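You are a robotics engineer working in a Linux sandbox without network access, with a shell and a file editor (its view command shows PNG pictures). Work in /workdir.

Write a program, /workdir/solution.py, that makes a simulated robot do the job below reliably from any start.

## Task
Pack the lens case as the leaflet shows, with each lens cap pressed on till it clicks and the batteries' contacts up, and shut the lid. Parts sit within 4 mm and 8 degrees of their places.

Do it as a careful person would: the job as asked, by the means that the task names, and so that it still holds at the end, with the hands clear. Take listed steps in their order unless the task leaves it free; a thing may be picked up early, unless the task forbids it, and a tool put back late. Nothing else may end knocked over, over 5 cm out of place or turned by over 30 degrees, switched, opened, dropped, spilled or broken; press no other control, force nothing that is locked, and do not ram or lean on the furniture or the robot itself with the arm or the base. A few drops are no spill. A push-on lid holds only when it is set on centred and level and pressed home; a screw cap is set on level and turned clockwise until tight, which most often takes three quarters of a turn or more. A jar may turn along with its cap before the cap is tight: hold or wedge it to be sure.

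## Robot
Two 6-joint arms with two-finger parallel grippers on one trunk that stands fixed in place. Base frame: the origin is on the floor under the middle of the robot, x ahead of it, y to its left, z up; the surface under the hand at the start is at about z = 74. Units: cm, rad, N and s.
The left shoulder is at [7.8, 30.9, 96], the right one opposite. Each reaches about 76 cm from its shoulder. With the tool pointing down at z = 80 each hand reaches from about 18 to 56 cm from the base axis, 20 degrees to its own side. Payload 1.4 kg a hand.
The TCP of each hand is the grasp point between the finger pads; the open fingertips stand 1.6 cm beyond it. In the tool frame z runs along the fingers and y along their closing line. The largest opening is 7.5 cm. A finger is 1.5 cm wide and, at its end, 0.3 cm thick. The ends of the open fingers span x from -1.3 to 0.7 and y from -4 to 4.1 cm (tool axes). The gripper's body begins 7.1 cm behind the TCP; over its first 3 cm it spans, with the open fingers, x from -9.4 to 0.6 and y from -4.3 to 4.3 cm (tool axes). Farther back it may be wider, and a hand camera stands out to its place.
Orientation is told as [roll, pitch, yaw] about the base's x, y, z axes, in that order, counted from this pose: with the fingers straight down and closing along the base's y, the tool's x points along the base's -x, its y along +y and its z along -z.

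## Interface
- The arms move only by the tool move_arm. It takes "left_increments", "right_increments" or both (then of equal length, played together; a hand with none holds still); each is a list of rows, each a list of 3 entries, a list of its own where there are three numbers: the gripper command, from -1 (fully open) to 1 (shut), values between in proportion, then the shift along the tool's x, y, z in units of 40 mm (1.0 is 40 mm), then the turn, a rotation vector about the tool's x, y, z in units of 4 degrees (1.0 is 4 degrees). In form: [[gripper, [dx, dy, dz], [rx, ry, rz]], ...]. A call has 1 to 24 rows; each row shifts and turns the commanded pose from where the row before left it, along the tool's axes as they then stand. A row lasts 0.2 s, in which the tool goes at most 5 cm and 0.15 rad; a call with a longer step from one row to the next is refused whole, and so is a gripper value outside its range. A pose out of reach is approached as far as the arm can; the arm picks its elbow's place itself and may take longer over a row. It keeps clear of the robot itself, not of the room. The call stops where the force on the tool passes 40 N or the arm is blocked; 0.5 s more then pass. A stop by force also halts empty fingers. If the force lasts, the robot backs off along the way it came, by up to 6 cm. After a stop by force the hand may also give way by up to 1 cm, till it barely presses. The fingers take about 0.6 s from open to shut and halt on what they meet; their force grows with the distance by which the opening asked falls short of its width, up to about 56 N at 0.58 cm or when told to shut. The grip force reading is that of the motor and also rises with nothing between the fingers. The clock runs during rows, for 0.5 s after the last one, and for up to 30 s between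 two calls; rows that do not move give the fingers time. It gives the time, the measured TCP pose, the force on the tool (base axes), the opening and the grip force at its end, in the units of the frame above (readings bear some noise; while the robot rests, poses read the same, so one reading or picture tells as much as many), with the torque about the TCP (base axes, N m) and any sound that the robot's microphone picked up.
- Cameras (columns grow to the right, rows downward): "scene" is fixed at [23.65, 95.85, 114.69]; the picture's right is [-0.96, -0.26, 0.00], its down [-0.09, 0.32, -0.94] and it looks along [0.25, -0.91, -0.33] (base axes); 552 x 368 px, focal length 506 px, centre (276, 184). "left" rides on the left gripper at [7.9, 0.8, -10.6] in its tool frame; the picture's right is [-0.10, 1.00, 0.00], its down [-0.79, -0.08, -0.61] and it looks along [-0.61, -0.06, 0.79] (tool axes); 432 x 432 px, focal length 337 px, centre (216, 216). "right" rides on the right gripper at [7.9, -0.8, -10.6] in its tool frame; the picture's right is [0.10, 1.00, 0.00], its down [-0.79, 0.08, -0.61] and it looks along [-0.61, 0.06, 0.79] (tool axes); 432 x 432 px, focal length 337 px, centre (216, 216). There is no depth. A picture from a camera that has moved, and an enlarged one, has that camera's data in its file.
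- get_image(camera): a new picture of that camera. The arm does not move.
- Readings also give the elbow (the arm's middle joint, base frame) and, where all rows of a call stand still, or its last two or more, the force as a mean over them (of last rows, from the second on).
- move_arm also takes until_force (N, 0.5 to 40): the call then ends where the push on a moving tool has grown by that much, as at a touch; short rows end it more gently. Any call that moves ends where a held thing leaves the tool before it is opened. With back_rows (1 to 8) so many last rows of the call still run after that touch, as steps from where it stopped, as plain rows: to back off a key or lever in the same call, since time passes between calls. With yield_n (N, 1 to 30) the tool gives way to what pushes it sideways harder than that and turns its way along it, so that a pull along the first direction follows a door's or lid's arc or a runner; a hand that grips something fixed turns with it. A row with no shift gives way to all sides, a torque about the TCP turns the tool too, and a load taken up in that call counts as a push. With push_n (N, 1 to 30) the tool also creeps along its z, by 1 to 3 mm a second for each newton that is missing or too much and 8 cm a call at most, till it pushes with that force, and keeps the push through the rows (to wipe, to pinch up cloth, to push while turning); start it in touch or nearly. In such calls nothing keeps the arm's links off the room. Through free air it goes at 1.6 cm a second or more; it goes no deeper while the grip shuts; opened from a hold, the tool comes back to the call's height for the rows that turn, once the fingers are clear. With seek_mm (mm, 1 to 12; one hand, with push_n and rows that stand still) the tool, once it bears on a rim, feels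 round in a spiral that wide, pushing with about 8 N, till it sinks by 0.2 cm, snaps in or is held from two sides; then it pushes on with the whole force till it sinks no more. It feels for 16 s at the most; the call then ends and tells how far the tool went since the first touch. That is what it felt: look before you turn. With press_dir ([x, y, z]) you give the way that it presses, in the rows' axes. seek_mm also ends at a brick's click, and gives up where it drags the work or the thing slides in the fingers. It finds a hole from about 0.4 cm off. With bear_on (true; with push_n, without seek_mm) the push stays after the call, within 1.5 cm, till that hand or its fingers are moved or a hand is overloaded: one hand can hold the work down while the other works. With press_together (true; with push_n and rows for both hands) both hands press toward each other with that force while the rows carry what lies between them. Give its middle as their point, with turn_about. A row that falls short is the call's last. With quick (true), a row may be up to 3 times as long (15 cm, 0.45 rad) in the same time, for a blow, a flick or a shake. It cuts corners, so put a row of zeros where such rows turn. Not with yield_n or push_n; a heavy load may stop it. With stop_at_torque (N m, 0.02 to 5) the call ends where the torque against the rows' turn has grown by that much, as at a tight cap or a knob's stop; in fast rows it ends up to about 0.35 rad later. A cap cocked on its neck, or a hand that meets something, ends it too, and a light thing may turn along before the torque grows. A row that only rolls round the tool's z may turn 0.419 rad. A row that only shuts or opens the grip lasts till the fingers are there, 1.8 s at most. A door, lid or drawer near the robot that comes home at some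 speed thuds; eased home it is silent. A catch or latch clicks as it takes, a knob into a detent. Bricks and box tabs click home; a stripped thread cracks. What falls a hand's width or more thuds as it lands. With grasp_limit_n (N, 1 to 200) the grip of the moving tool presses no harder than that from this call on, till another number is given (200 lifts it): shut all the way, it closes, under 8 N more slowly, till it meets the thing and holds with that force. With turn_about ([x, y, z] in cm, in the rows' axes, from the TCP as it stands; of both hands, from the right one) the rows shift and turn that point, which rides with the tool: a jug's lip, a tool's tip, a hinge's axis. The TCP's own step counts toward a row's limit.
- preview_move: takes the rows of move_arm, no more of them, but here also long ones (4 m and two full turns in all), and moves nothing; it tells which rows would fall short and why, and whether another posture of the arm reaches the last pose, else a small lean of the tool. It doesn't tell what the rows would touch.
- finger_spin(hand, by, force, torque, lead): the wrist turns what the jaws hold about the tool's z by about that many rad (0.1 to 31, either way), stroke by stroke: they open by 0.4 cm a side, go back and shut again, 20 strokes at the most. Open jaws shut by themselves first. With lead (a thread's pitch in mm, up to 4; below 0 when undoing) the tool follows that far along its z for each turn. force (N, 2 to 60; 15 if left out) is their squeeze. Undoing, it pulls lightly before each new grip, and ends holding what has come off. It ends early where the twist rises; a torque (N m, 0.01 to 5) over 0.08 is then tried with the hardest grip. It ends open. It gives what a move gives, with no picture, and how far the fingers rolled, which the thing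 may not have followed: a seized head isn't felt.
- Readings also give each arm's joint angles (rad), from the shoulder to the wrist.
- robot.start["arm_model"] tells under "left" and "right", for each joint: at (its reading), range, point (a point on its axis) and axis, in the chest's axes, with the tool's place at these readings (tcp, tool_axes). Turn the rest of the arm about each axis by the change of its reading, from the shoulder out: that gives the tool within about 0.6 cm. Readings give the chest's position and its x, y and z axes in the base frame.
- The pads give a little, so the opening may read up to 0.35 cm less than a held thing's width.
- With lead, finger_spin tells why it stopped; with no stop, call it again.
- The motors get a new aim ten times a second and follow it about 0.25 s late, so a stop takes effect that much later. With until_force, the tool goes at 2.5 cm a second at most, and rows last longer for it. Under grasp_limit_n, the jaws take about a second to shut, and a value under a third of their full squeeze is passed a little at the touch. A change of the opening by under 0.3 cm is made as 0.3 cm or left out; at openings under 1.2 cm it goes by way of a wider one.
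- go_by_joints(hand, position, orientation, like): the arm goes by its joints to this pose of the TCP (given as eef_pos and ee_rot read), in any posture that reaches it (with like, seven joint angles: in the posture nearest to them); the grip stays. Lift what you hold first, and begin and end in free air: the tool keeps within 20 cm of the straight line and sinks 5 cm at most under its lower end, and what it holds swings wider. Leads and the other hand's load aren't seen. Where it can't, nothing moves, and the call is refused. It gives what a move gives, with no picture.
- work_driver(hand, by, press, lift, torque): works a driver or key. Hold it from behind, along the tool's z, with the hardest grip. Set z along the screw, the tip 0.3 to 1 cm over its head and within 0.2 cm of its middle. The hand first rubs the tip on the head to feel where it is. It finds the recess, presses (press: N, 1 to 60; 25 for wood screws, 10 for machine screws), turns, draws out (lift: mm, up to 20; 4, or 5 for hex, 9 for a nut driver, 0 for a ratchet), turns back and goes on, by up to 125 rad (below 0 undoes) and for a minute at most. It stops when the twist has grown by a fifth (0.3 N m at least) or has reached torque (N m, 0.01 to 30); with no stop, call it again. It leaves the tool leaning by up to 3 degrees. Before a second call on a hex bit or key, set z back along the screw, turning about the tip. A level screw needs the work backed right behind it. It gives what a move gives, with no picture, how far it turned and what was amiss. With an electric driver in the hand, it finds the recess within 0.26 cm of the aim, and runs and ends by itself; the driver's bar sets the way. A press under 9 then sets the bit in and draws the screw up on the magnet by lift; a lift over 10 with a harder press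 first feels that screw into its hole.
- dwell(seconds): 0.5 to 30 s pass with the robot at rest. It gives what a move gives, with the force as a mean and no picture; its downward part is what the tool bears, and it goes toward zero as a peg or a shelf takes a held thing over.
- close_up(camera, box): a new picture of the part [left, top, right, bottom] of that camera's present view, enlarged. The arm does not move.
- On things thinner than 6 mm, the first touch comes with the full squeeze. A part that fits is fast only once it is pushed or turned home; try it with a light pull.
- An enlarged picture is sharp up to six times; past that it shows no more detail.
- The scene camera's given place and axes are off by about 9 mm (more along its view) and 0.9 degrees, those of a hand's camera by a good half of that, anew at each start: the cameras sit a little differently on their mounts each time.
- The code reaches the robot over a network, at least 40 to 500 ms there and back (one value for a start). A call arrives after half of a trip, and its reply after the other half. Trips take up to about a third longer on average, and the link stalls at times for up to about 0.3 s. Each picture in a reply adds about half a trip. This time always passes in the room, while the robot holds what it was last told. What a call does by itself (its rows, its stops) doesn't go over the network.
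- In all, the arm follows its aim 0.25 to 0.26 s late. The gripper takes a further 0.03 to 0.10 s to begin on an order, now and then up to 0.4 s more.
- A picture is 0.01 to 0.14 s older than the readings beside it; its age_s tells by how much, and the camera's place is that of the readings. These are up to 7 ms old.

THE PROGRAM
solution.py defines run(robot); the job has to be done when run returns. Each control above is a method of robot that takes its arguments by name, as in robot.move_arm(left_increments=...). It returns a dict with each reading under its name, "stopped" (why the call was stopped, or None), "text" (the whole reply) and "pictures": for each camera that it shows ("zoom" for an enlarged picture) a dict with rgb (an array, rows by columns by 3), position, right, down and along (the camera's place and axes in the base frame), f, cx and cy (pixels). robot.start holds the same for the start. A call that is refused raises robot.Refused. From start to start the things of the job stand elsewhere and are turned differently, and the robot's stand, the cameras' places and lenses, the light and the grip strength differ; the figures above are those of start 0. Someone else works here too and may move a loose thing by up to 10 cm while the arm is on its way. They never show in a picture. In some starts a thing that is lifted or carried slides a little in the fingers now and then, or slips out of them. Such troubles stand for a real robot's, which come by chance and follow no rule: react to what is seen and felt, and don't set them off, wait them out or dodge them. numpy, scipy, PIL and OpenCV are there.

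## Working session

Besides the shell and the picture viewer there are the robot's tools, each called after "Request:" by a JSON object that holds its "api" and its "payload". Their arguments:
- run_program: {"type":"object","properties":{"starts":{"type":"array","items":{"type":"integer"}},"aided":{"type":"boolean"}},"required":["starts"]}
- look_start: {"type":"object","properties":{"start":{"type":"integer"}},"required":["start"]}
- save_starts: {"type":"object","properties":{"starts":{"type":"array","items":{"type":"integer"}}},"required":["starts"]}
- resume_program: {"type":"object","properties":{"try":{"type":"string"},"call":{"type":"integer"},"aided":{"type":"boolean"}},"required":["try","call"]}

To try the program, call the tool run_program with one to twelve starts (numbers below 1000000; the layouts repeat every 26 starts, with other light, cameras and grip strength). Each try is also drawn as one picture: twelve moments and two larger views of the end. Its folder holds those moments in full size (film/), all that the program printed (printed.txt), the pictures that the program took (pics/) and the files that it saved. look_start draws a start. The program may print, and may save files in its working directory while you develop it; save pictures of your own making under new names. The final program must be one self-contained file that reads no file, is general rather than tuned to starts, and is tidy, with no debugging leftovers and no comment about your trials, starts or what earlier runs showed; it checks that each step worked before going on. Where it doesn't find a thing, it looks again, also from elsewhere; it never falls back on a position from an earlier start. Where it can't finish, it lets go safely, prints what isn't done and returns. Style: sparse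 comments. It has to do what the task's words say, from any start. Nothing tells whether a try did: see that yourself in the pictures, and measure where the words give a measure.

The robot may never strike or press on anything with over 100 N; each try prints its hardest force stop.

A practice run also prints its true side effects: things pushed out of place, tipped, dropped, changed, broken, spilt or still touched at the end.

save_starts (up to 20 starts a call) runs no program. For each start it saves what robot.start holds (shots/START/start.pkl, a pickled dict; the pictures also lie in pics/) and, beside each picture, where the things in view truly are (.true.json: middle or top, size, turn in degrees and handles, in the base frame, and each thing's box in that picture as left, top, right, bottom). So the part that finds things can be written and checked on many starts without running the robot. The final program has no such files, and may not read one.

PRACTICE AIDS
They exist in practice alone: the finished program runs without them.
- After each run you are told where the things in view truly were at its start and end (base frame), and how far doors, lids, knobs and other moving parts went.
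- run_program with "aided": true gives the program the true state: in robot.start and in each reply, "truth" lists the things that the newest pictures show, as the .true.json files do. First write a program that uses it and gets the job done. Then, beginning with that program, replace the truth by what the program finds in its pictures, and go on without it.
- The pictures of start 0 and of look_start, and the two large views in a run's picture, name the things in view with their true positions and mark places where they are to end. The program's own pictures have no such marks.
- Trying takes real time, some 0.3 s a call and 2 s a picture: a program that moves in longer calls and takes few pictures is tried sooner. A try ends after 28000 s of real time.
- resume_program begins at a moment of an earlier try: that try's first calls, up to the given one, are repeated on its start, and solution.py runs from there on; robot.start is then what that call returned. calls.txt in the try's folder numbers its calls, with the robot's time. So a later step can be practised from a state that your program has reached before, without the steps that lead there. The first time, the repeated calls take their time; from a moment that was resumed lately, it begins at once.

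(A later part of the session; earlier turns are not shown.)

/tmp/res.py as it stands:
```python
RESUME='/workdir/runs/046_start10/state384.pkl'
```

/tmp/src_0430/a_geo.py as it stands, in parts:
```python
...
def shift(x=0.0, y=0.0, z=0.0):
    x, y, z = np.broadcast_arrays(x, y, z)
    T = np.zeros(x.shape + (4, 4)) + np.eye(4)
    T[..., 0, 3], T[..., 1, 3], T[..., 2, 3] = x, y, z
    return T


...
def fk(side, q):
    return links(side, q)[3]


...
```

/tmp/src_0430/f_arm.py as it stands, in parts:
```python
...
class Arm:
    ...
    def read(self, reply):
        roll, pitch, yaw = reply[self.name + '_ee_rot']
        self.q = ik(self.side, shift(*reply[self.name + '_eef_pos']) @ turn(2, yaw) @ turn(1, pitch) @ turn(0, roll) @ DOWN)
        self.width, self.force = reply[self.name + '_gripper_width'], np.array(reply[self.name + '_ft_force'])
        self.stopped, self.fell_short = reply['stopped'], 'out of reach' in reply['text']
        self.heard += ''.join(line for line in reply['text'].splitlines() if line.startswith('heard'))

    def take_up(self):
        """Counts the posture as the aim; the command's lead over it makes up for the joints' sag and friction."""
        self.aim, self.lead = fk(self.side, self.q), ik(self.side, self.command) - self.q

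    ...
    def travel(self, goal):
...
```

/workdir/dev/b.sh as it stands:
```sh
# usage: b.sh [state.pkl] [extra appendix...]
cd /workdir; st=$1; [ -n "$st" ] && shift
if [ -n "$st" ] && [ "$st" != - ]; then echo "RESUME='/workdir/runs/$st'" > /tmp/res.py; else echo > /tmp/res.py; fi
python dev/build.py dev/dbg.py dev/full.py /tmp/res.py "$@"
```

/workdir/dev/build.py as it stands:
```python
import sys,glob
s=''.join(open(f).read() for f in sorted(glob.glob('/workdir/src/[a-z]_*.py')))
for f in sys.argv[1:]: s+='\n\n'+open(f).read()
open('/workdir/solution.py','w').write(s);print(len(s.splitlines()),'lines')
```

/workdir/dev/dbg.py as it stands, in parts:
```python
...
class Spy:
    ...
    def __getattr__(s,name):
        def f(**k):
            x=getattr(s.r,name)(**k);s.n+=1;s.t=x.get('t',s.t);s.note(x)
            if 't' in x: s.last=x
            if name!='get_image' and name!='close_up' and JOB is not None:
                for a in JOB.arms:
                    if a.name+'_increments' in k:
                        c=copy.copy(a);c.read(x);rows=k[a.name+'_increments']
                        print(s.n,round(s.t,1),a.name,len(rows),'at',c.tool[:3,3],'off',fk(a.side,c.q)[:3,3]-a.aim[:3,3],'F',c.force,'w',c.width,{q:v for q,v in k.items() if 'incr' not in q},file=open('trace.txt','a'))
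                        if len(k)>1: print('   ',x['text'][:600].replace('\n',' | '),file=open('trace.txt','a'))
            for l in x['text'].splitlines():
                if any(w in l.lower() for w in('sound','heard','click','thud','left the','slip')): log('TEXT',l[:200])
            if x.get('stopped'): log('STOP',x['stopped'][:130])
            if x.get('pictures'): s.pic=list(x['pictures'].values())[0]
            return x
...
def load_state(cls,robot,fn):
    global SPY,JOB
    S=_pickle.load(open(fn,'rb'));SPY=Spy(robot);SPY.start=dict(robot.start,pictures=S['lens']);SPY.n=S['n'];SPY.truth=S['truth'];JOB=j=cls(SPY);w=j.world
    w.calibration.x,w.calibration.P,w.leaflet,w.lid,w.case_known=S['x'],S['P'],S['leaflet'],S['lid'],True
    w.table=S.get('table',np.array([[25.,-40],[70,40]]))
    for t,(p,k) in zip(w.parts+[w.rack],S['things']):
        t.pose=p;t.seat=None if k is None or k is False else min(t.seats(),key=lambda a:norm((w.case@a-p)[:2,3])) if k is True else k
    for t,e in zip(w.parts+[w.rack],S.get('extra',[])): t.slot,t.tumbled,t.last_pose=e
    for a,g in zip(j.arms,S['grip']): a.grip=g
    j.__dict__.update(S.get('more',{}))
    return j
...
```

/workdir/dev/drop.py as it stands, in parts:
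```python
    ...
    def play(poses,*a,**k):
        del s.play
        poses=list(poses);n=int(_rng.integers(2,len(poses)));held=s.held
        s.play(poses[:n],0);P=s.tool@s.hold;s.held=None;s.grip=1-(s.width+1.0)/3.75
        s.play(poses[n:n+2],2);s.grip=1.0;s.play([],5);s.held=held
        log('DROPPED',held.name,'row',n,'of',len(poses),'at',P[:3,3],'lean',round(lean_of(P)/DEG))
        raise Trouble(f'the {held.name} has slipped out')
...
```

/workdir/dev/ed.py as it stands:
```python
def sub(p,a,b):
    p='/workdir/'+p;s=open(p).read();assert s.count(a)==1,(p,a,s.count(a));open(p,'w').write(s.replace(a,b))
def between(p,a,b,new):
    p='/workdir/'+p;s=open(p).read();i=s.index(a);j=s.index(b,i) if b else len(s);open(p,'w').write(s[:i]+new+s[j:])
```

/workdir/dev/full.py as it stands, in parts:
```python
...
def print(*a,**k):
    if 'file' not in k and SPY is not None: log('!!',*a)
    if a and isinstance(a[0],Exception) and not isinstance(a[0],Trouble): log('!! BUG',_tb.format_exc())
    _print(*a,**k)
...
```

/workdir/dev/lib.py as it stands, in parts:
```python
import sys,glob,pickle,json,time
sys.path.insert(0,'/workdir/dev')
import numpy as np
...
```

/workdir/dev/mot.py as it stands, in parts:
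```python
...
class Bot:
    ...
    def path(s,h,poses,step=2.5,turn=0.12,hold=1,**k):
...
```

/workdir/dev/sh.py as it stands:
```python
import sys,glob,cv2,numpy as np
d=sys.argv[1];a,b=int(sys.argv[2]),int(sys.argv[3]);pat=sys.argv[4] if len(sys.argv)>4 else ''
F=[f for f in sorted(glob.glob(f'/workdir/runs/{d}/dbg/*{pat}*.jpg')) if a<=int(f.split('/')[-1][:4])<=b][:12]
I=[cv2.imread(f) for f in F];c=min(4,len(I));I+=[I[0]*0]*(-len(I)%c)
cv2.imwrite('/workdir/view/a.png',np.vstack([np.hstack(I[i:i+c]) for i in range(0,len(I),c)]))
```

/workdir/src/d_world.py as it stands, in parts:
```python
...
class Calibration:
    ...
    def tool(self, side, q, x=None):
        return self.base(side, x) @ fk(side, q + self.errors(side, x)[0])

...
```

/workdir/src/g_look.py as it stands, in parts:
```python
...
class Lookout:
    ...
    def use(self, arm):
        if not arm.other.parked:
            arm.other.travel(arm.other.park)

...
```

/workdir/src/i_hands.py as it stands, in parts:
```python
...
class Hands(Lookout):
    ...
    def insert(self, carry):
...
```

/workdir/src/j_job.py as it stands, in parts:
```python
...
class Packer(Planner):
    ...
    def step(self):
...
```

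View /workdir/runs/047_start10/film.png

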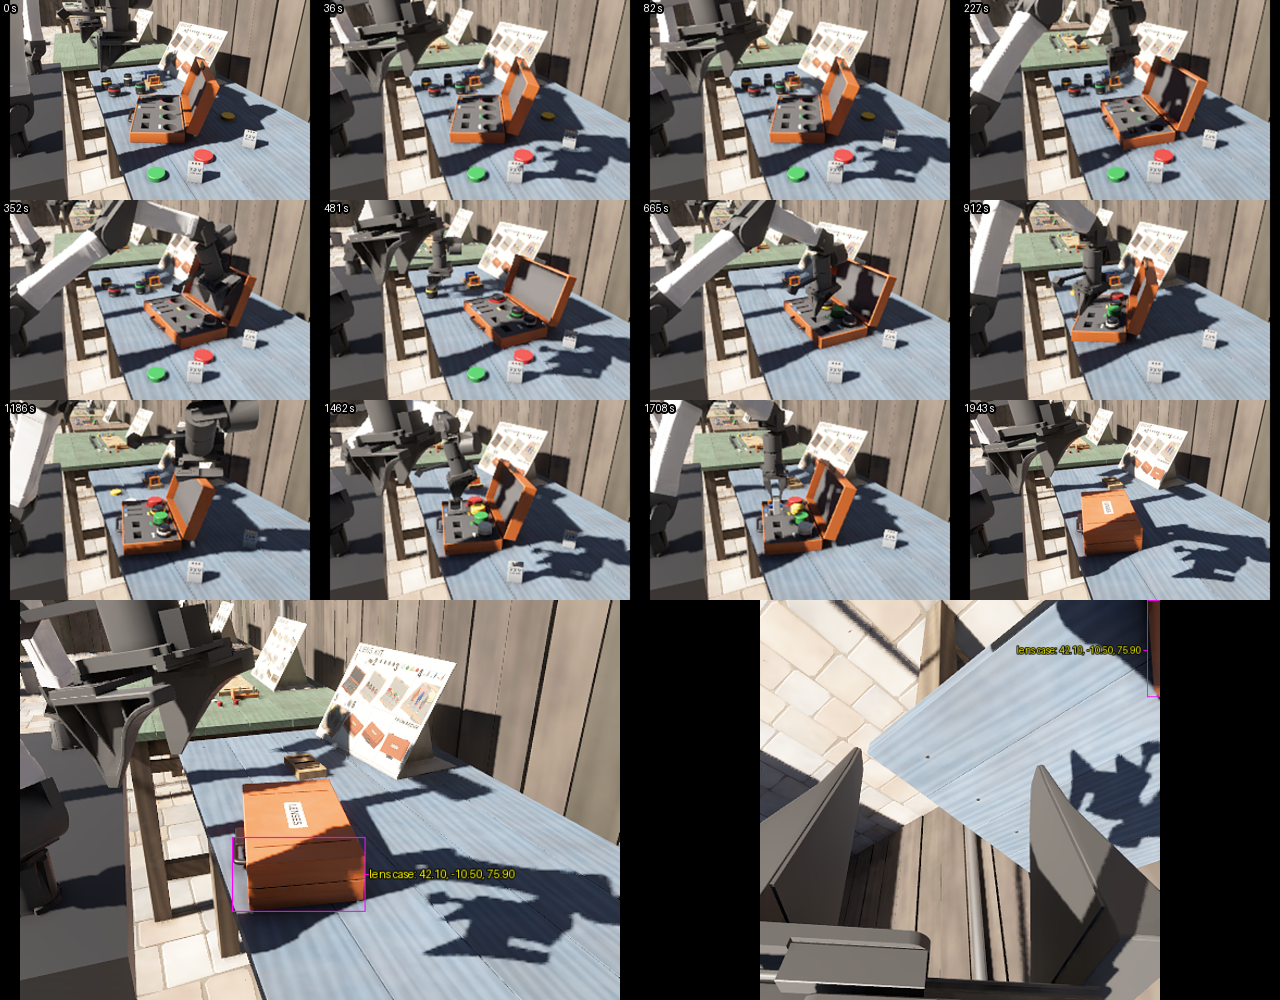

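```bash
cd /workdir; awk '$1>=792 && $1<=824' runs/047_start10/trace.txt | cut -c1-150; awk '$1>=700 && $1<=724' runs/047_start10/trace.txt | cut -c1-150;  grep "^\[608\|^\[79[0-9]\|^\[80[01]" runs/047_start10/log.txt | cut -c1-200; python dev/sh.py 047_start10 600 660 refit
```

```text
792 1261.6 left 3 at [47.26 -8.09 83.09] off [0. 0. 0.] F [-1.3  0.4 -0.5] w 4.99 {}
793 1264.0 left 3 at [47.22 -7.84 82.08] off [-0.1   0.08 -0.49] F [ 2.6 -2.1 -0.3] w 4.99 {}
794 1265.0 left 2 at [47.24 -7.87 82.51] off [-0.07  0.06 -0.06] F [ 1.9 -1.6 -0.9] w 4.99 {}
795 1266.8 left 6 at [47.28 -7.88 82.19] off [-0.03  0.05  0.57] F [-1.2  1.  -0.4] w 4.99 {}
796 1269.0 left 8 at [47.23 -7.75 81.17] off [ 1.08 -0.93  1.49] F [ 1.7 -0.6  2. ] w 4.99 {}
797 1271.8 left 11 at [47.17 -7.69 80.9 ] off [ 2.65 -2.36  5.05] F [-2.7  1.2  8. ] w 4.99 {}
798 1276.8 left 22 at [46.76 -7.35 80.23] off [ 3.95 -3.61  7.23] F [-0.3 -0.8 25.6] w 4.99 {}
799 1277.8 left 2 at [46.76 -7.34 80.2 ] off [0.   0.01 0.17] F [ 0.5 -0.4 26.3] w 4.99 {}
800 1278.5 left 2 at [46.97 -7.59 79.8 ] off [ 0.21 -0.25 -0.24] F [ 0.4 -1.2 -1.6] w 5.99 {}
801 1280.2 left 5 at [46.59 -7.35 83.68] off [-0.38  0.24 -0.11] F [11.6 -9.7  0.1] w 5.99 {}
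802 1286.2 left 24 at [ 19.05  43.26 106.83] off [0.34 0.05 1.16] F [1.5 0.1 1.6] w 5.99 {}
803 1287.2 right 1 at [ 23.56 -40.54 104.84] off [0.02 0.01 0.11] F [-0.6 -0.9 -0.9] w 6.0 {'grasp_limit_n': 50}
804 1289.5 right 24 at [ 30.76 -44.1  105.93] off [-16.64 -45.32  16.7 ] F [-1.9 -0.6 -2.6] w 6.0 {}
805 1290.4 right 24 at [ 31.52 -44.05 105.7 ] off [-10.19 -56.17  21.67] F [-1.8 -0.4 -2.7] w 6.0 {}
806 1291.3 right 24 at [ 32.65 -44.12 105.34] off [ -9.06 -56.2   21.31] F [-5.6  2.  -5. ] w 6.0 {}
807 1292.3 right 2 at [ 32.76 -44.1  105.37] off [0.12 0.02 0.04] F [-0.9  0.7 -0.9] w 6.0 {}
808 1293.8 right 1 at [ 32.77 -44.1  105.37] off [0.13 0.02 0.04] F [-1.3 -0.5 -0.7] w 6.0 {'grasp_limit_n': 50}
809 1295.0 right 24 at [ 35.3  -44.46 105.31] off [-10.15 -52.42  17.07] F [-0.8  0.5 -2. ] w 6.0 {}
810 1296.0 right 24 at [ 35.7  -44.41 105.35] off [-12.38 -49.69  12.69] F [ 0.5 -0.1 -0.3] w 6.0 {}
811 1297.2 right 24 at [ 38.78 -43.37 104.35] off [ -1.5  -57.01  21.15] F [-4.6  0.4 -3. ] w 6.0 {}
812 1298.2 right 2 at [ 38.8  -43.37 104.36] off [0.02 0.   0.01] F [-2.2 -0.2 -1. ] w 6.0 {}
813 1299.7 right 1 at [ 38.81 -43.37 104.36] off [ 0.03 -0.    0.01] F [-1.7  0.6 -1.7] w 6.0 {'grasp_limit_n': 50}
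814 1300.8 right 24 at [ 41.02 -41.61 103.46] off [  0.79 -55.12  20.25] F [-1.7 -0.4 -1.5] w 6.0 {}
815 1301.7 right 23 at [ 42.37 -40.6  102.71] off [  2.16 -54.04  19.49] F [-2.4 -0.6 -2.3] w 6.0 {}
816 1302.7 right 24 at [ 43.06 -39.91 101.93] off [  0.63 -50.02  16.43] F [-3.3  1.3 -2.3] w 6.0 {}
817 1303.7 right 2 at [ 43.07 -39.92 101.93] off [ 0.01 -0.01 -0.  ] F [-1.4 -0.8 -2.3] w 6.0 {}
818 1306.7 right 1 at [ 43.08 -39.92 101.94] off [ 0.02 -0.01  0.01] F [-1.9 -0.7 -2.2] w 6.0 {'grasp_limit_n': 50}
819 1310.9 right 20 at [ 52.51 -14.79  83.23] off [ 11.98 -25.29   0.23] F [-1.9  2.9  1.6] w 5.98 {}
820 1312.0 right 2 at [ 52.51 -14.78  83.21] off [ 0.    0.01 -0.02] F [-2.2  0.6  2.8] w 5.98 {}
821 1313.8 right 6 at [ 51.1 -14.8  84.9] off [-1.38 -0.01 -1.4 ] F [-4.6  1.2 -1.2] w 5.97 {}
822 1315.0 right 3 at [ 51.15 -14.77  85.17] off [ 0.17 -0.1  -0.82] F [-5.6 -1.  -4.9] w 6.0 {}
823 1318.2 right 1 at [ 51.15 -14.77  85.16] off [ 0.    0.   -0.01] F [-5.1 -0.8 -4.8] w 6.0 {'grasp_limit_n': 50}
824 1323.7 right 24 at [43.44 10.06 84.98] off [2.09 0.4  2.48] F [-1.  -0.1  1. ] w 6.0 {}
700 1165.2 right 3 at [ 40.46 -23.29  95.95] off [ 0.01  0.33 -0.16] F [2.6 1.5 0.8] w 7.5 {}
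701 1166.0 right 1 at [ 40.45 -23.35  96.  ] off [ 0.01  0.18 -0.06] F [ 1.7  1.  -0.8] w 7.5 {}
702 1167.6 right 5 at [ 41.38 -24.23  95.2 ] off [-0.33 -0.37  1.23] F [-0.6  0.1  1.3] w 7.5 {}
703 1168.9 right 3 at [ 41.48 -24.34  93.93] off [-0.23 -0.47 -0.06] F [-5.  -2.2 -3.3] w 7.5 {}
704 1169.9 right 2 at [ 41.73 -24.15  93.78] off [ 0.01 -0.27 -0.21] F [-0.4 -0.8  0.7] w 7.5 {}
705 1174.3 right 19 at [ 56.49 -26.37  96.02] off [1.69 0.28 3.91] F [-2.7 -0.3 -1.1] w 7.5 {}
706 1175.3 right 2 at [ 56.49 -26.37  96.02] off [1.69 0.28 3.91] F [-3.  -0.5 -2.1] w 7.5 {}
707 1177.7 right 9 at [ 56.04 -25.16 100.5 ] off [ 1.22  1.19 -0.24] F [-3.4 -0.3 -2.8] w 7.5 {}
708 1182.0 right 18 at [ 38.28 -25.56 100.17] off [-4.19  6.12  1.35] F [ 1.6 -0.5  0.2] w 7.5 {}
709 1183.8 right 6 at [ 44.58 -31.52 102.44] off [2.09 0.13 3.44] F [-2.1  1.7 -0.8] w 7.5 {}
711 1185.1 right 3 at [ 44.58 -31.52 102.44] off [0. 0. 0.] F [-1.8  1.5  1.1] w 7.5 {}
713 1186.4 right 3 at [ 44.58 -31.53 102.44] off [-0.   -0.01  0.  ] F [-2.1  1.4 -0.4] w 7.5 {}
715 1187.7 right 3 at [ 44.59 -31.53 102.44] off [0.01 0.   0.  ] F [-2.1  2.  -0.5] w 7.5 {}
717 1189.0 right 3 at [ 44.59 -31.53 102.44] off [0. 0. 0.] F [-2.4  1.8 -1.5] w 7.5 {}
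719 1190.5 right 3 at [ 44.59 -31.53 102.44] off [0. 0. 0.] F [-2.2  1.2 -0.5] w 7.5 {}
720 1197.6 right 10 at [ 25.13 -37.9  100.93] off [ 5.96  4.01 -4.49] F [-1.4  1.6 -0.5] w 7.5 {}
721 1199.2 right 5 at [ 23.52 -40.53 104.73] off [ 4.25  1.3  -0.52] F [ 0.7 -0.9 -0.3] w 7.5 {}
722 1200.0 left 1 at [ 18.67  42.91 105.48] off [-0.01 -0.02 -0.01] F [-0.8  0.4 -1.3] w 6.77 {'grasp_limit_n': 50}
723 1203.0 left 12 at [37.18 24.51 82.81] off [ 0.39 -0.02  0.2 ] F [-0.1 -0.1  1.4] w 6.77 {}
[608 1059s]   retook 4 elbow 0.89
[608 1059s]   refit white cap m0.31 s0.73 moved [-0.15  0.07  0.46]
[608 1059s] !! the white cap is not where it was thought to be
[608 1059s] RECOVER
[792 1262s]   retook 4 elbow 0.36
[792 1262s]   hold s1.00 n48 w4.99 shift [-0.01 -0.01  0.05] turn [-0.03 -0.56  0.01]
[792 1262s]   sight missed False elbow 0.36 est [ 0.17 -0.01  2.07] TRUE [ 0.02 -0.09  2.  ] yaw 0 tilt [1]
[798 1277s] TEXT heard: snap
[798 1277s]   IN True h -0.79 [-0.3 -0.8 25.6] TRUE [-0.15 -0.23  0.  ] yaw 0 tilt [0]
[800 1278s] STOP stopped in row 1 (left hand): the arm was blocked (hand on something outside); the commanded pose is now the measured one
[801 1280s] MOVE white cap right tilt 16 16 lean 0 0 cost 3.0 from [42.44 11.11] err 0.42 SEAT
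```

View /workdir/view/a.png

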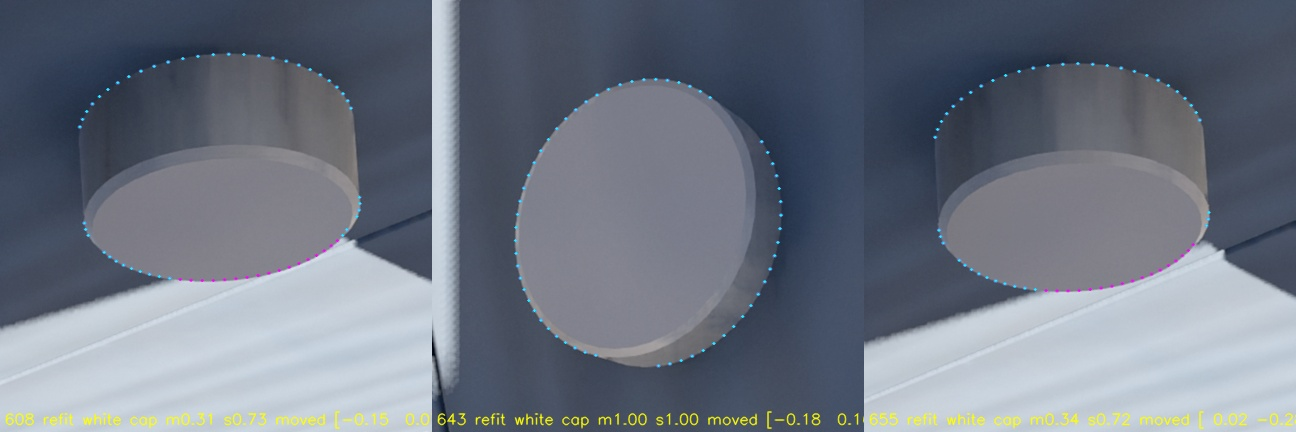

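```bash
cd /workdir; sed -n '694,697p;705p' runs/047_start10/calls.txt; ls runs/047_start10/state69*; python - <<'EOF'
import sys; sys.path.insert(0,'/workdir/dev')
from ed import *
sub('dev/dbg.py',"SPY.start=dict(robot.start,pictures=S['lens']);","SPY.start=dict(robot.start,pictures={h:robot.get_image(camera=h)['pictures'][h] for h in('left','right')});")
sub('dev/dbg.py',"""                        if len(k)>1: print('   ',x['text'][:600].replace('\\n',' | '),file=open('trace.txt','a'))""","""                        odd=[l for l in x['text'].splitlines() if not l.startswith(('t:','left_','right_','chest','left joints allow','right joints allow'))]
                        print('      q',c.q,'lead',a.lead,' | '.join(odd)[:600],file=open('trace.txt','a'))""")
EOF
cat > /tmp/x.py <<'EOF'
def _pack(s):
    s.step();s.use(s.arms[1]);a=s.arms[0];a.travel(np.array([0.6,0.3,1.3,1.3,0,0]))
Packer.pack=_pack
EOF
bash dev/b.sh 047_start10/state695.pkl /tmp/x.py
```

```text
694 1148.9 s close_up
695 1150.2 s move_arm
696 1155.0 s move_arm
697 1156.2 s move_arm
705 1174.3 s move_arm
runs/047_start10/state695.pkl
2650 lines
```

Request:
{"api": "resume_program", "payload": {"try": "047_start10", "call": 695, "aided": true}}

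```text
start 10: the program ran to its end; ended at 1187 s after 16 calls; force stops 0; side effects: none; picture: runs/048_start10/film.png
truly, at the start (base frame, cm): lens case middle [47.5, -6.5, 75.9], turned -111.0 degrees; red-ringed lens middle [37.9, 22.0, 76.4], turned 53.0 degrees; yellow-ringed lens middle [35.9, 31.5, 76.6], turned -160.0 degrees; green-ringed lens middle [49.7, 20.5, 76.7], turned -100.0 degrees; white-ringed lens middle [46.7, 32.4, 76.9], turned 99.0 degrees; orange filter middle [58.3, 25.0, 77.1], turned -90.0 degrees; blue filter middle [58.4, 33.4, 77.1], turned -90.0 degrees; grey filter middle [58.4, 29.2, 77.1], turned -90.0 degrees; camera battery middle [69.5, -32.7, 76.6], turned 135.0 degrees; camera battery middle [46.6, -40.6, 76.6], turned 150.0 degrees; red lens cap middle [53.1, -33.3, 74.7], turned -143.0 degrees; yellow lens cap middle [73.8, -14.7, 74.7], turned 128.0 degrees; green lens cap middle [37.7, -36.0, 74.7], turned 151.0 degrees; lens case lid middle [62.3, -12.2, 85.5], turned to 108.0 degrees (shut 0.0, open 108.0); filter rack middle [58.4, 29.2, 75.0], turned -90.0 degrees
truly, at the end (base frame, cm): lens case middle [42.0, -10.5, 75.9], turned -102.0 degrees; red-ringed lens middle [49.5, -1.0, 77.2], turned 6.0 degrees; yellow-ringed lens middle [48.0, -8.1, 77.4], turned 116.0 degrees; green-ringed lens middle [46.6, -15.3, 77.5], turned -166.0 degrees; white-ringed lens middle [45.0, -22.5, 77.7], turned -4.0 degrees; orange filter middle [58.3, 25.0, 77.1], turned -90.0 degrees; blue filter middle [58.4, 33.4, 77.1], turned -90.0 degrees; grey filter middle [58.4, 29.2, 77.1], turned -90.0 degrees; camera battery middle [69.5, -32.7, 76.6], turned 135.0 degrees; camera battery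 middle [46.6, -40.6, 76.6], turned 150.0 degrees; red lens cap middle [49.5, -1.0, 79.2], turned -119.0 degrees; yellow lens cap middle [38.8, 23.7, 74.7], turned 170.0 degrees; green lens cap middle [46.6, -15.3, 79.9], turned 139.0 degrees; white lens cap middle [42.8, 11.0, 74.7], turned 118.0 degrees
truly, parts that move: lens case lid turns from 0 (shut) to 108 (open) degrees: 108 at the start, 55.9 to 108 on the way, 108 at the end
Not done: pack the yellow cap, pack the white cap, pack the orange filter, pack the blue filter, pack the grey filter, pack the battery, pack the battery, shut the lid
```

```bash
cd /workdir; cut -c1-420 runs/048_start10/trace.txt
```

```text
696 1155.0 left 18 at [ 18.8   43.29 105.3 ] off [ 0.08  0.13 -0.33] F [ 0.  -0.2 -0.5] w 5.97 {}
      q [ 0.76 -0.3   1.76  1.47  0.01  0.01] lead [ 0.  0.  0. -0. -0.  0.] stops so far: 2
697 1156.2 right 3 at [ 19.17 -41.48 105.62] off [0. 0. 0.] F [ 0.4 -0.6  0.3] w 7.5 {}
      q [-0.75 -0.32  1.75  1.49 -0.   -0.01] lead [ 0.  0. -0.  0.  0.  0.] stops so far: 2
698 1160.4 right 18 at [ 39.12 -23.55  98.37] off [-0.03 -0.23  0.14] F [0.1 0.2 0.2] w 7.5 {}
      q [ 0.49 -0.08  2.    0.72  0.37 -1.  ] lead [ 0.  0. -0.  0.  0.  0.] stops so far: 2
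699 1162.1 right 5 at [ 40.29 -23.61  96.09] off [-0.15  0.01 -0.03] F [-2.5 -1.5  0.3] w 7.5 {}
      q [ 0.47 -0.03  2.04  0.62  0.37 -1.03] lead [ 0.01  0.01 -0.   -0.   -0.    0.  ] stops so far: 2
700 1163.7 right 5 at [ 41.84 -23.87  93.9 ] off [ 0.11  0.02 -0.08] F [-0.1  1.   0.1] w 7.5 {}
      q [ 0.44  0.03  2.08  0.51  0.35 -1.05] lead [ 0.    0.01 -0.01 -0.   -0.01  0.  ] stops so far: 2
701 1168.1 right 19 at [ 54.69 -26.7   92.21] off [-0.1  -0.02  0.04] F [-2.5 -0.2 -1. ] w 7.5 {}
      q [ 0.21  0.66  1.19  0.97  0.14 -1.22] lead [ 0.    0.01 -0.01  0.01 -0.01  0.  ] stops so far: 2
702 1169.1 right 2 at [ 54.7  -26.71  92.22] off [-0.09 -0.03  0.05] F [-2.7  0.  -0.2] w 7.5 {}
      q [ 0.21  0.66  1.19  0.97  0.14 -1.22] lead [ 0.    0.01 -0.01  0.01 -0.01  0.  ] stops so far: 2
703 1171.5 right 9 at [ 53.5  -26.63  96.39] off [ 0.19 -0.21 -0.65] F [ 3.4  1.1 -1.6] w 7.5 {}
      q [ 0.21  0.63  1.07  1.13  0.14 -1.21] lead [ 0.    0.01 -0.02  0.01 -0.    0.  ] stops so far: 2
704 1176.4 right 21 at [ 36.38 -25.98 106.94] off [-0.11  0.08  0.13] F [ 1.2 -0.1  1.5] w 7.5 {}
      q [-0.19  0.12  1.45  1.38 -0.52  0.36] lead [ 0.01 -0.01 -0.    0.01 -0.    0.01] stops so far: 2
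706 1179.2 right 9 at [ 19.78 -41.72 105.41] off [ 0.35 -0.01  0.17] F [ 1.3 -0.1  1.8] w 7.5 {}
      q [-0.75 -0.29  1.74  1.48 -0.01  0.01] lead [ 0.   -0.   -0.01  0.01 -0.01  0.01] stops so far: 2
707 1182.4 right 13 at [ 34.48 -10.77 101.63] off [-0.33 -0.31  0.03] F [1.  0.  0.4] w 7.5 {}
      q [ 0.6   0.29  1.32  1.3   0.01 -0.  ] lead [ 0.   -0.01  0.01  0.    0.    0.  ] stops so far: 2
708 1185.6 right 13 at [ 19.82 -42.16 105.38] off [ 0.4  -0.45  0.17] F [-0.2  1.2 -3.6] w 7.5 {}
      q [-0.75 -0.28  1.73  1.47  0.   -0.01] lead [ 0.    0.   -0.01  0.   -0.    0.  ] stops so far: 2
709 1186.8 left 3 at [ 18.66  43.23 105.59] off [-0.06  0.07 -0.04] F [ 0.3  0.9 -0.9] w 5.97 {}
      q [ 0.75 -0.3   1.75  1.48 -0.    0.  ] lead [-0.01 -0.   -0.01  0.01 -0.01 -0.01] stops so far: 2
```

```bash
cd /workdir; awk '$1>=384 && $1<=706 && $3=="right" && $4!=3' runs/047_start10/trace.txt | cut -c1-112 | awk 'NR>20' | head -120
```

```text
447 843.7 right 9 at [ 52.49 -19.68  96.79] off [-0.01 -0.08 -0.82] F [-0.2  0.6  0. ] w 7.46 {}
448 845.8 right 7 at [ 49.85 -21.04 101.23] off [-0.12 -0.18 -0.11] F [ 0.7  0.1 -0.3] w 7.46 {}
460 865.9 right 10 at [38.85 -3.68 85.16] off [0.28 0.09 0.77] F [-3.2 -1.8 -0.2] w 0.0 {}
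471 875.0 right 9 at [38.65 -3.69 80.1 ] off [0.07 0.05 0.11] F [ 0.  -0.6  0.2] w 0.0 {}
472 877.3 right 9 at [38.64 -3.64 77.37] off [0.05 0.1  0.07] F [1.7 0.4 1.5] w 0.0 {}
473 878.9 right 5 at [37.9  -4.91 76.89] off [-0.16  0.13 -0.73] F [ 0.8  1.1 -1.4] w 0.0 {}
474 880.5 right 5 at [37.89 -5.01 76.92] off [ 0.38  1.41 -0.63] F [ 2.5  3.9 -1.3] w 0.0 {}
475 882.5 right 7 at [37.76 -5.1  76.93] off [ 1.79  3.72 -0.4 ] F [ 1.4  5.6 -2.4] w 0.0 {}
476 884.3 right 6 at [37.69 -5.29 76.91] off [ 3.17  5.77 -0.47] F [ 3.7 10.  -1.6] w 0.0 {}
477 888.2 right 16 at [ 34.42 -13.37  78.17] off [ 1.34 -0.42  0.18] F [ 4.2  7.5 -2.7] w 0.0 {}
478 889.5 right 4 at [ 34.51 -13.45  78.2 ] off [-0.09 -0.57  0.03] F [ 0.8  5.3 -2.5] w 0.0 {}
479 891.7 right 8 at [ 32.81 -15.82  86.46] off [-2.22 -3.38  1.19] F [ 0.6 -0.9 -0.9] w 0.0 {}
480 895.0 right 13 at [ 38.28 -12.98  98.41] off [1.88 0.68 2.8 ] F [6.8 1.4 2. ] w 0.0 {}
492 909.2 right 10 at [ 32.75 -14.65  83.96] off [-2.9  -2.44 -0.56] F [ 0.9  0.4 -0.2] w 0.0 {}
503 918.4 right 9 at [ 34.69 -12.97  79.57] off [-0.89 -0.7  -0.44] F [-0.5 -1.4 -0.1] w 0.0 {}
505 920.6 right 2 at [ 35.62 -12.31  79.96] off [ 0.03 -0.02 -0.04] F [ 0.1  0.8 -2.5] w 0.0 {}
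506 922.8 right 8 at [ 35.12 -12.73  77.58] off [-0.46 -0.46  0.27] F [-1.3  0.   1.3] w 0.0 {}
507 924.4 right 5 at [ 35.1  -13.8   77.71] off [-0.49  0.45  0.11] F [ 0.9  3.3 -2.1] w 0.0 {}
508 926.0 right 5 at [ 35.1  -13.98  77.78] off [-0.37  1.74  0.2 ] F [-0.2  6.6 -3. ] w 0.0 {}
509 927.6 right 5 at [ 35.34 -14.56  77.92] off [0.48 3.1  0.41] F [ 0.3  8.2 -1.2] w 0.0 {}
510 929.2 right 5 at [ 35.94 -15.89  78.13] off [1.47 3.4  0.61] F [ 1.9  8.4 -1.3] w 0.0 {}
511 930.5 right 4 at [ 36.46 -17.14  78.32] off [1.9  3.31 0.8 ] F [ 2.5  9.4 -3.5] w 0.0 {}
512 932.0 right 4 at [ 36.89 -19.14  78.45] off [2.32 2.54 0.92] F [ 2.7  7.8 -4.9] w 0.0 {}
513 933.4 right 4 at [ 37.04 -19.49  78.77] off [2.05 2.45 1.27] F [ 1.6  6.9 -4. ] w 0.0 {}
514 934.8 right 4 at [ 37.05 -19.6   78.83] off [2.31 3.09 1.32] F [ 1.7  7.7 -4.2] w 0.0 {}
515 936.9 right 8 at [ 37.75 -19.86  80.27] off [ 0.72 -0.76  1.5 ] F [ 1.   0.4 -0.9] w 0.0 {}
516 939.1 right 8 at [ 38.76 -18.31  86.39] off [ 1.34  1.53 -0.69] F [ 0.3 -0.3 -1.2] w 0.0 {}
517 941.9 right 10 at [ 40.42 -18.53  95.03] off [2.07 0.44 0.72] F [-1.8 -0.7 -0.9] w 0.0 {}
529 956.8 right 10 at [ 33.43 -19.51  84.12] off [-3.49 -2.02 -0.44] F [ 1.5 -0.1 -0.3] w 0.0 {}
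540 966.0 right 10 at [ 36.1  -18.27  80.  ] off [-0.82 -0.72  0.  ] F [0.2 0.1 0.7] w 0.0 {}
542 968.0 right 1 at [ 37.05 -17.46  79.84] off [ 0.15  0.13 -0.07] F [-1.6 -1.1 -0.3] w 0.0 {}
543 970.2 right 8 at [ 36.52 -17.93  77.64] off [-0.41 -0.37  0.33] F [-0.9  0.1  1.3] w 0.0 {}
544 971.8 right 5 at [ 36.23 -19.06  77.8 ] off [0.05 0.37 0.21] F [ 3.9  2.5 -3.1] w 0.0 {}
545 973.4 right 5 at [ 36.23 -19.23  77.91] off [0.69 1.49 0.36] F [ 2.3  5.2 -3.5] w 0.0 {}
546 975.2 right 6 at [ 36.12 -19.39  77.95] off [2.19 3.14 0.48] F [ 3.   7.5 -4.8] w 0.0 {}
547 977.0 right 6 at [ 35.7  -21.57  78.13] off [3.3  2.63 0.56] F [ 3.5  5.7 -4.3] w 0.0 {}
548 979.2 right 8 at [ 36.1  -21.34  78.88] off [ 0.21 -0.23  0.77] F [ 0.5 -0.1 -1.2] w 0.0 {}
549 981.4 right 8 at [ 37.17 -20.09  85.18] off [ 1.18  1.23 -0.52] F [ 0.2 -0.5 -0.8] w 0.0 {}
550 985.5 right 17 at [ 38.69 -21.33  97.41] off [ 1.45 -0.42  1.49] F [ 0.4 -0.3 -0.7] w 0.0 {}
562 1002.2 right 24 at [ 53.24 -28.86  92.56] off [ 1.03  0.86 -4.51] F [-1.7 -1.8  0.9] w 7.5 {}
563 1004.0 right 6 at [ 54.48 -25.82  91.97] off [ 1.1   0.62 -5.16] F [-2.  -2.4  0.5] w 7.5 {}
564 1005.8 right 6 at [ 53.96 -25.45  93.89] off [-0.13  1.12 -0.71] F [2.6 0.9 0.4] w 7.5 {}
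566 1007.8 right 1 at [ 54.1  -26.45  94.7 ] off [ 0.   -0.02  0.1 ] F [ 2.5 -0.1 -0.9] w 7.5 {}
567 1009.4 right 5 at [ 54.25 -27.2   92.7 ] off [-0.54 -0.54  0.54] F [2.2 0.6 2.7] w 7.5 {}
568 1010.4 right 2 at [ 54.78 -27.07  92.36] off [-0.02 -0.4   0.21] F [-9.9 -2.1 -1.5] w 7.5 {}
569 1011.3 right 2 at [ 54.95 -26.6   92.07] off [ 0.16  0.09 -0.1 ] F [ 1.8 -1.4 -0.4] w 7.5 {}
570 1015.8 right 19 at [ 38.65 -23.68  93.6 ] off [-1.66 -0.09  0.19] F [ 2.4  1.1 -1.1] w 7.5 {}
571 1017.3 right 5 at [ 40.22 -23.66  94.28] off [-1.44  0.22  0.26] F [-0.7 -1.1 -1.4] w 7.5 {}
572 1019.8 right 9 at [ 38.98 -22.13  97.89] off [ 1.17  1.21 -0.8 ] F [ 1.8 -0.4 -1.3] w 7.5 {}
573 1024.0 right 18 at [ 39.49 -15.5  105.74] off [2.15 1.58 0.83] F [-0.8 -0.5 -1.4] w 7.5 {}
584 1033.4 right 10 at [ 33.85 -36.78 104.21] off [-0.72 -0.16  4.71] F [0.2 0.8 1.6] w 7.5 {}
595 1044.9 right 12 at [ 21.51 -40.68 105.97] off [2.22 1.11 0.64] F [1.  0.3 0.9] w 7.5 {}
698 1160.5 right 18 at [ 33.46 -29.54  90.71] off [-5.46 -6.33 -7.86] F [ 0.3 -0.7  0.2] w 7.5 {}
699 1164.0 right 14 at [ 41.17 -23.4   97.03] off [ 1.98 -0.02 -1.21] F [-0.7 -1.7 -0.6] w 7.5 {}
701 1166.0 right 1 at [ 40.45 -23.35  96.  ] off [ 0.01  0.18 -0.06] F [ 1.7  1.  -0.8] w 7.5 {}
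702 1167.6 right 5 at [ 41.38 -24.23  95.2 ] off [-0.33 -0.37  1.23] F [-0.6  0.1  1.3] w 7.5 {}
704 1169.9 right 2 at [ 41.73 -24.15  93.78] off [ 0.01 -0.27 -0.21] F [-0.4 -0.8  0.7] w 7.5 {}
705 1174.3 right 19 at [ 56.49 -26.37  96.02] off [1.69 0.28 3.91] F [-2.7 -0.3 -1.1] w 7.5 {}
706 1175.3 right 2 at [ 56.49 -26.37  96.02] off [1.69 0.28 3.91] F [-3.  -0.5 -2.1] w 7.5 {}
```

```bash
cd /workdir; cat > /tmp/x.py <<'EOF'
def run(robot):
    np.set_printoptions(precision=3,suppress=True,linewidth=200)
    class R:
        start=robot.start;Refused=robot.Refused
        def move_arm(s,**k):
            x=robot.move_arm(**k);s.last=x;print('  ',[l[:260] for l in x['text'].splitlines() if not l.startswith(('t:','left','right','chest'))],x['t']);return x
    r=R();l=Lookout(r);a=l.arms[0];a.other.travel(a.other.park)
    A,B=np.array([0.5,0.2,1.2,1.4,0,0.5]),np.array([-0.5,0,1.4,1.4,0.3,-1])
    def test(tag):
        for q in(A,B): a.travel(q);print(tag,'err',a.q-q,'lead',a.lead)
    def desync():
        robot.move_arm(right_increments=[[-1,[0.5,0.5,0],[1,1,0]]]*2);a.play([],2);a.take_up();print('desync lead',a.lead)
    test('fresh')
    print('beyond');a.command=a.command;x=r.move_arm(right_increments=[[-1,[0,0,0],[0,-2,0]]]*4);a.read(x);print(a.q)
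    x=r.move_arm(right_increments=[[-1,[0,0,0],[0,2,0]]]*4);a.read(x);print(a.q);a.take_up()
    for k in range(2):
        desync();x=r.last;t=x['t']
        y=robot.go_by_joints(hand='right',position=x['right_eef_pos'],orientation=x['right_ee_rot'],like=x['right_joint angles'])
        print('gbj',y['t']-t,[l[:260] for l in y['text'].splitlines() if not l.startswith(('t:','left','right','chest'))],np.subtract(y['right_eef_pos'],x['right_eef_pos']))
        a.command=fk(a.side,a.q);a.read(y);a.take_up();print(a.lead);test('gbj')
    for k in range(2):
        desync();p=a.tool[:3,3];print(a.play([shift(z=0.3*k)@a.aim for k in(1,2,3,2,1,0)],0,until_force=0.5),a.tool[:3,3]-p);test('force')
EOF
python dev/build.py /tmp/x.py
```

```text
2496 lines
```

Request:
{"api": "run_program", "payload": {"starts": [10], "aided": true}}

```text
start 10: the program ran to its end; ended at 47 s after 25 calls; force stops 0; side effects: none; picture: runs/049_start10/film.png
truly, at the start (base frame, cm): lens case middle [47.5, -6.5, 75.9], turned -111.0 degrees; red-ringed lens middle [37.9, 22.0, 76.4], turned 53.0 degrees; yellow-ringed lens middle [35.9, 31.5, 76.6], turned -160.0 degrees; green-ringed lens middle [49.7, 20.5, 76.7], turned -100.0 degrees; white-ringed lens middle [46.7, 32.4, 76.9], turned 99.0 degrees; orange filter middle [58.3, 25.0, 77.1], turned -90.0 degrees; blue filter middle [58.4, 33.4, 77.1], turned -90.0 degrees; grey filter middle [58.4, 29.2, 77.1], turned -90.0 degrees; camera battery middle [69.5, -32.7, 76.6], turned 135.0 degrees; camera battery middle [46.6, -40.6, 76.6], turned 150.0 degrees; red lens cap middle [53.1, -33.3, 74.7], turned -143.0 degrees; yellow lens cap middle [73.8, -14.7, 74.7], turned 128.0 degrees; green lens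 cap middle [37.7, -36.0, 74.7], turned 151.0 degrees; lens case lid middle [62.3, -12.2, 85.5], turned to 108.0 degrees (shut 0.0, open 108.0); filter rack middle [58.4, 29.2, 75.0], turned -90.0 degrees
truly, at the end (base frame, cm): lens case middle [47.5, -6.5, 75.9], turned -111.0 degrees; red-ringed lens middle [37.9, 22.0, 76.4], turned 53.0 degrees; yellow-ringed lens middle [35.9, 31.5, 76.6], turned -160.0 degrees; green-ringed lens middle [49.7, 20.5, 76.7], turned -100.0 degrees; white-ringed lens middle [46.7, 32.4, 76.9], turned 99.0 degrees; orange filter middle [58.3, 25.0, 77.1], turned -90.0 degrees; blue filter middle [58.4, 33.4, 77.1], turned -90.0 degrees; grey filter middle [58.4, 29.2, 77.1], turned -90.0 degrees; camera battery middle [69.5, -32.7, 76.6], turned 135.0 degrees; camera battery middle [46.6, -40.6, 76.6], turned 150.0 degrees; red lens cap middle [53.1, -33.3, 74.7], turned -143.0 degrees; yellow lens cap middle [73.8, -14.7, 74.7], turned 128.0 degrees; green lens cap middle [37.7, -36.0, 74.7], turned 151.0 degrees
truly, parts that move: lens case lid turns from 0 (shut) to 108 (open) degrees: 108 at the start, 108 to 108 on the way, 108 at the end
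   [] 2.3
   [] 3.9
fresh err [-0.001 -0.006  0.009 -0.003  0.001 -0.003] lead [ 0.001  0.006 -0.009  0.003 -0.001  0.003]
   [] 7.1
fresh err [ 0.006  0.01  -0.019  0.014 -0.002  0.011] lead [-0.005 -0.005  0.01  -0.011  0.001 -0.009]
beyond
   [] 8.4
[-0.822 -0.204  1.595  1.199 -0.361 -1.294]
   [] 9.8
[-0.498  0.001  1.401  1.395  0.297 -0.999]
   [] 11.8
desync lead [-0.077  0.234 -0.348  0.113 -0.218 -0.065]
gbj 0.7999999999999989 [] [-0.02 -0.01 -0.01]
[ 0.001  0.001 -0.001  0.001  0.     0.001]
   [] 15.8
gbj err [-0.002 -0.006  0.007 -0.004  0.001 -0.003] lead [ 0.002  0.007 -0.008  0.004 -0.001  0.003]
   [] 19.0
gbj err [-0.001  0.012 -0.011  0.005 -0.008 -0.   ] lead [ 0.004 -0.005  0.003 -0.001  0.008  0.004]
   [] 21.0
desync lead [-0.066  0.241 -0.358  0.122 -0.212 -0.052]
gbj 0.8000000000000007 [] [-0.02 -0.02 -0.01]
[ 0.001  0.001 -0.001  0.001  0.     0.001]
   [] 25.0
gbj err [-0.002 -0.005 -0.01   0.01   0.004 -0.003] lead [ 0.003  0.005  0.009 -0.009 -0.004  0.005]
   [] 28.2
gbj err [ 0.006  0.011  0.012 -0.013 -0.008  0.011] lead [-0.003 -0.006 -0.003  0.003  0.004 -0.007]
   [] 30.2
desync lead [-0.066  0.235 -0.351  0.116 -0.213 -0.055]
   ["stopped in row 2 (right hand): the force on the tool changed by as much as was asked; the commanded pose now lies on the row's line, as far along as the tool got"] 31.1
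False [-0.021 -0.03   0.05 ]
   [] 34.4
force err [ 0.009 -0.007  0.011 -0.009  0.01   0.001] lead [-0.009  0.007 -0.011  0.009 -0.01  -0.001]
   [] 37.6
force err [-0.003  0.002  0.006 -0.008 -0.009  0.003] lead [-0.006  0.005 -0.017  0.017 -0.001 -0.003]
   [] 39.6
desync lead [-0.069  0.243 -0.364  0.129 -0.217 -0.055]
   ["stopped in row 2 (right hand): the force on the tool changed by as much as was asked; the commanded pose now lies on the row's line, as far along as the tool got"] 40.5
False [-0.001  0.04   0.03 ]
   [] 43.8
force err [ 0.011 -0.005  0.009 -0.01   0.017 -0.001] lead [-0.011  0.005 -0.009  0.01  -0.017  0.001]
   [] 47.0
force err [-0.004  0.006 -0.007 -0.001 -0.015  0.001] lead [-0.007 -0.001 -0.001  0.011 -0.002  0.   ]
```

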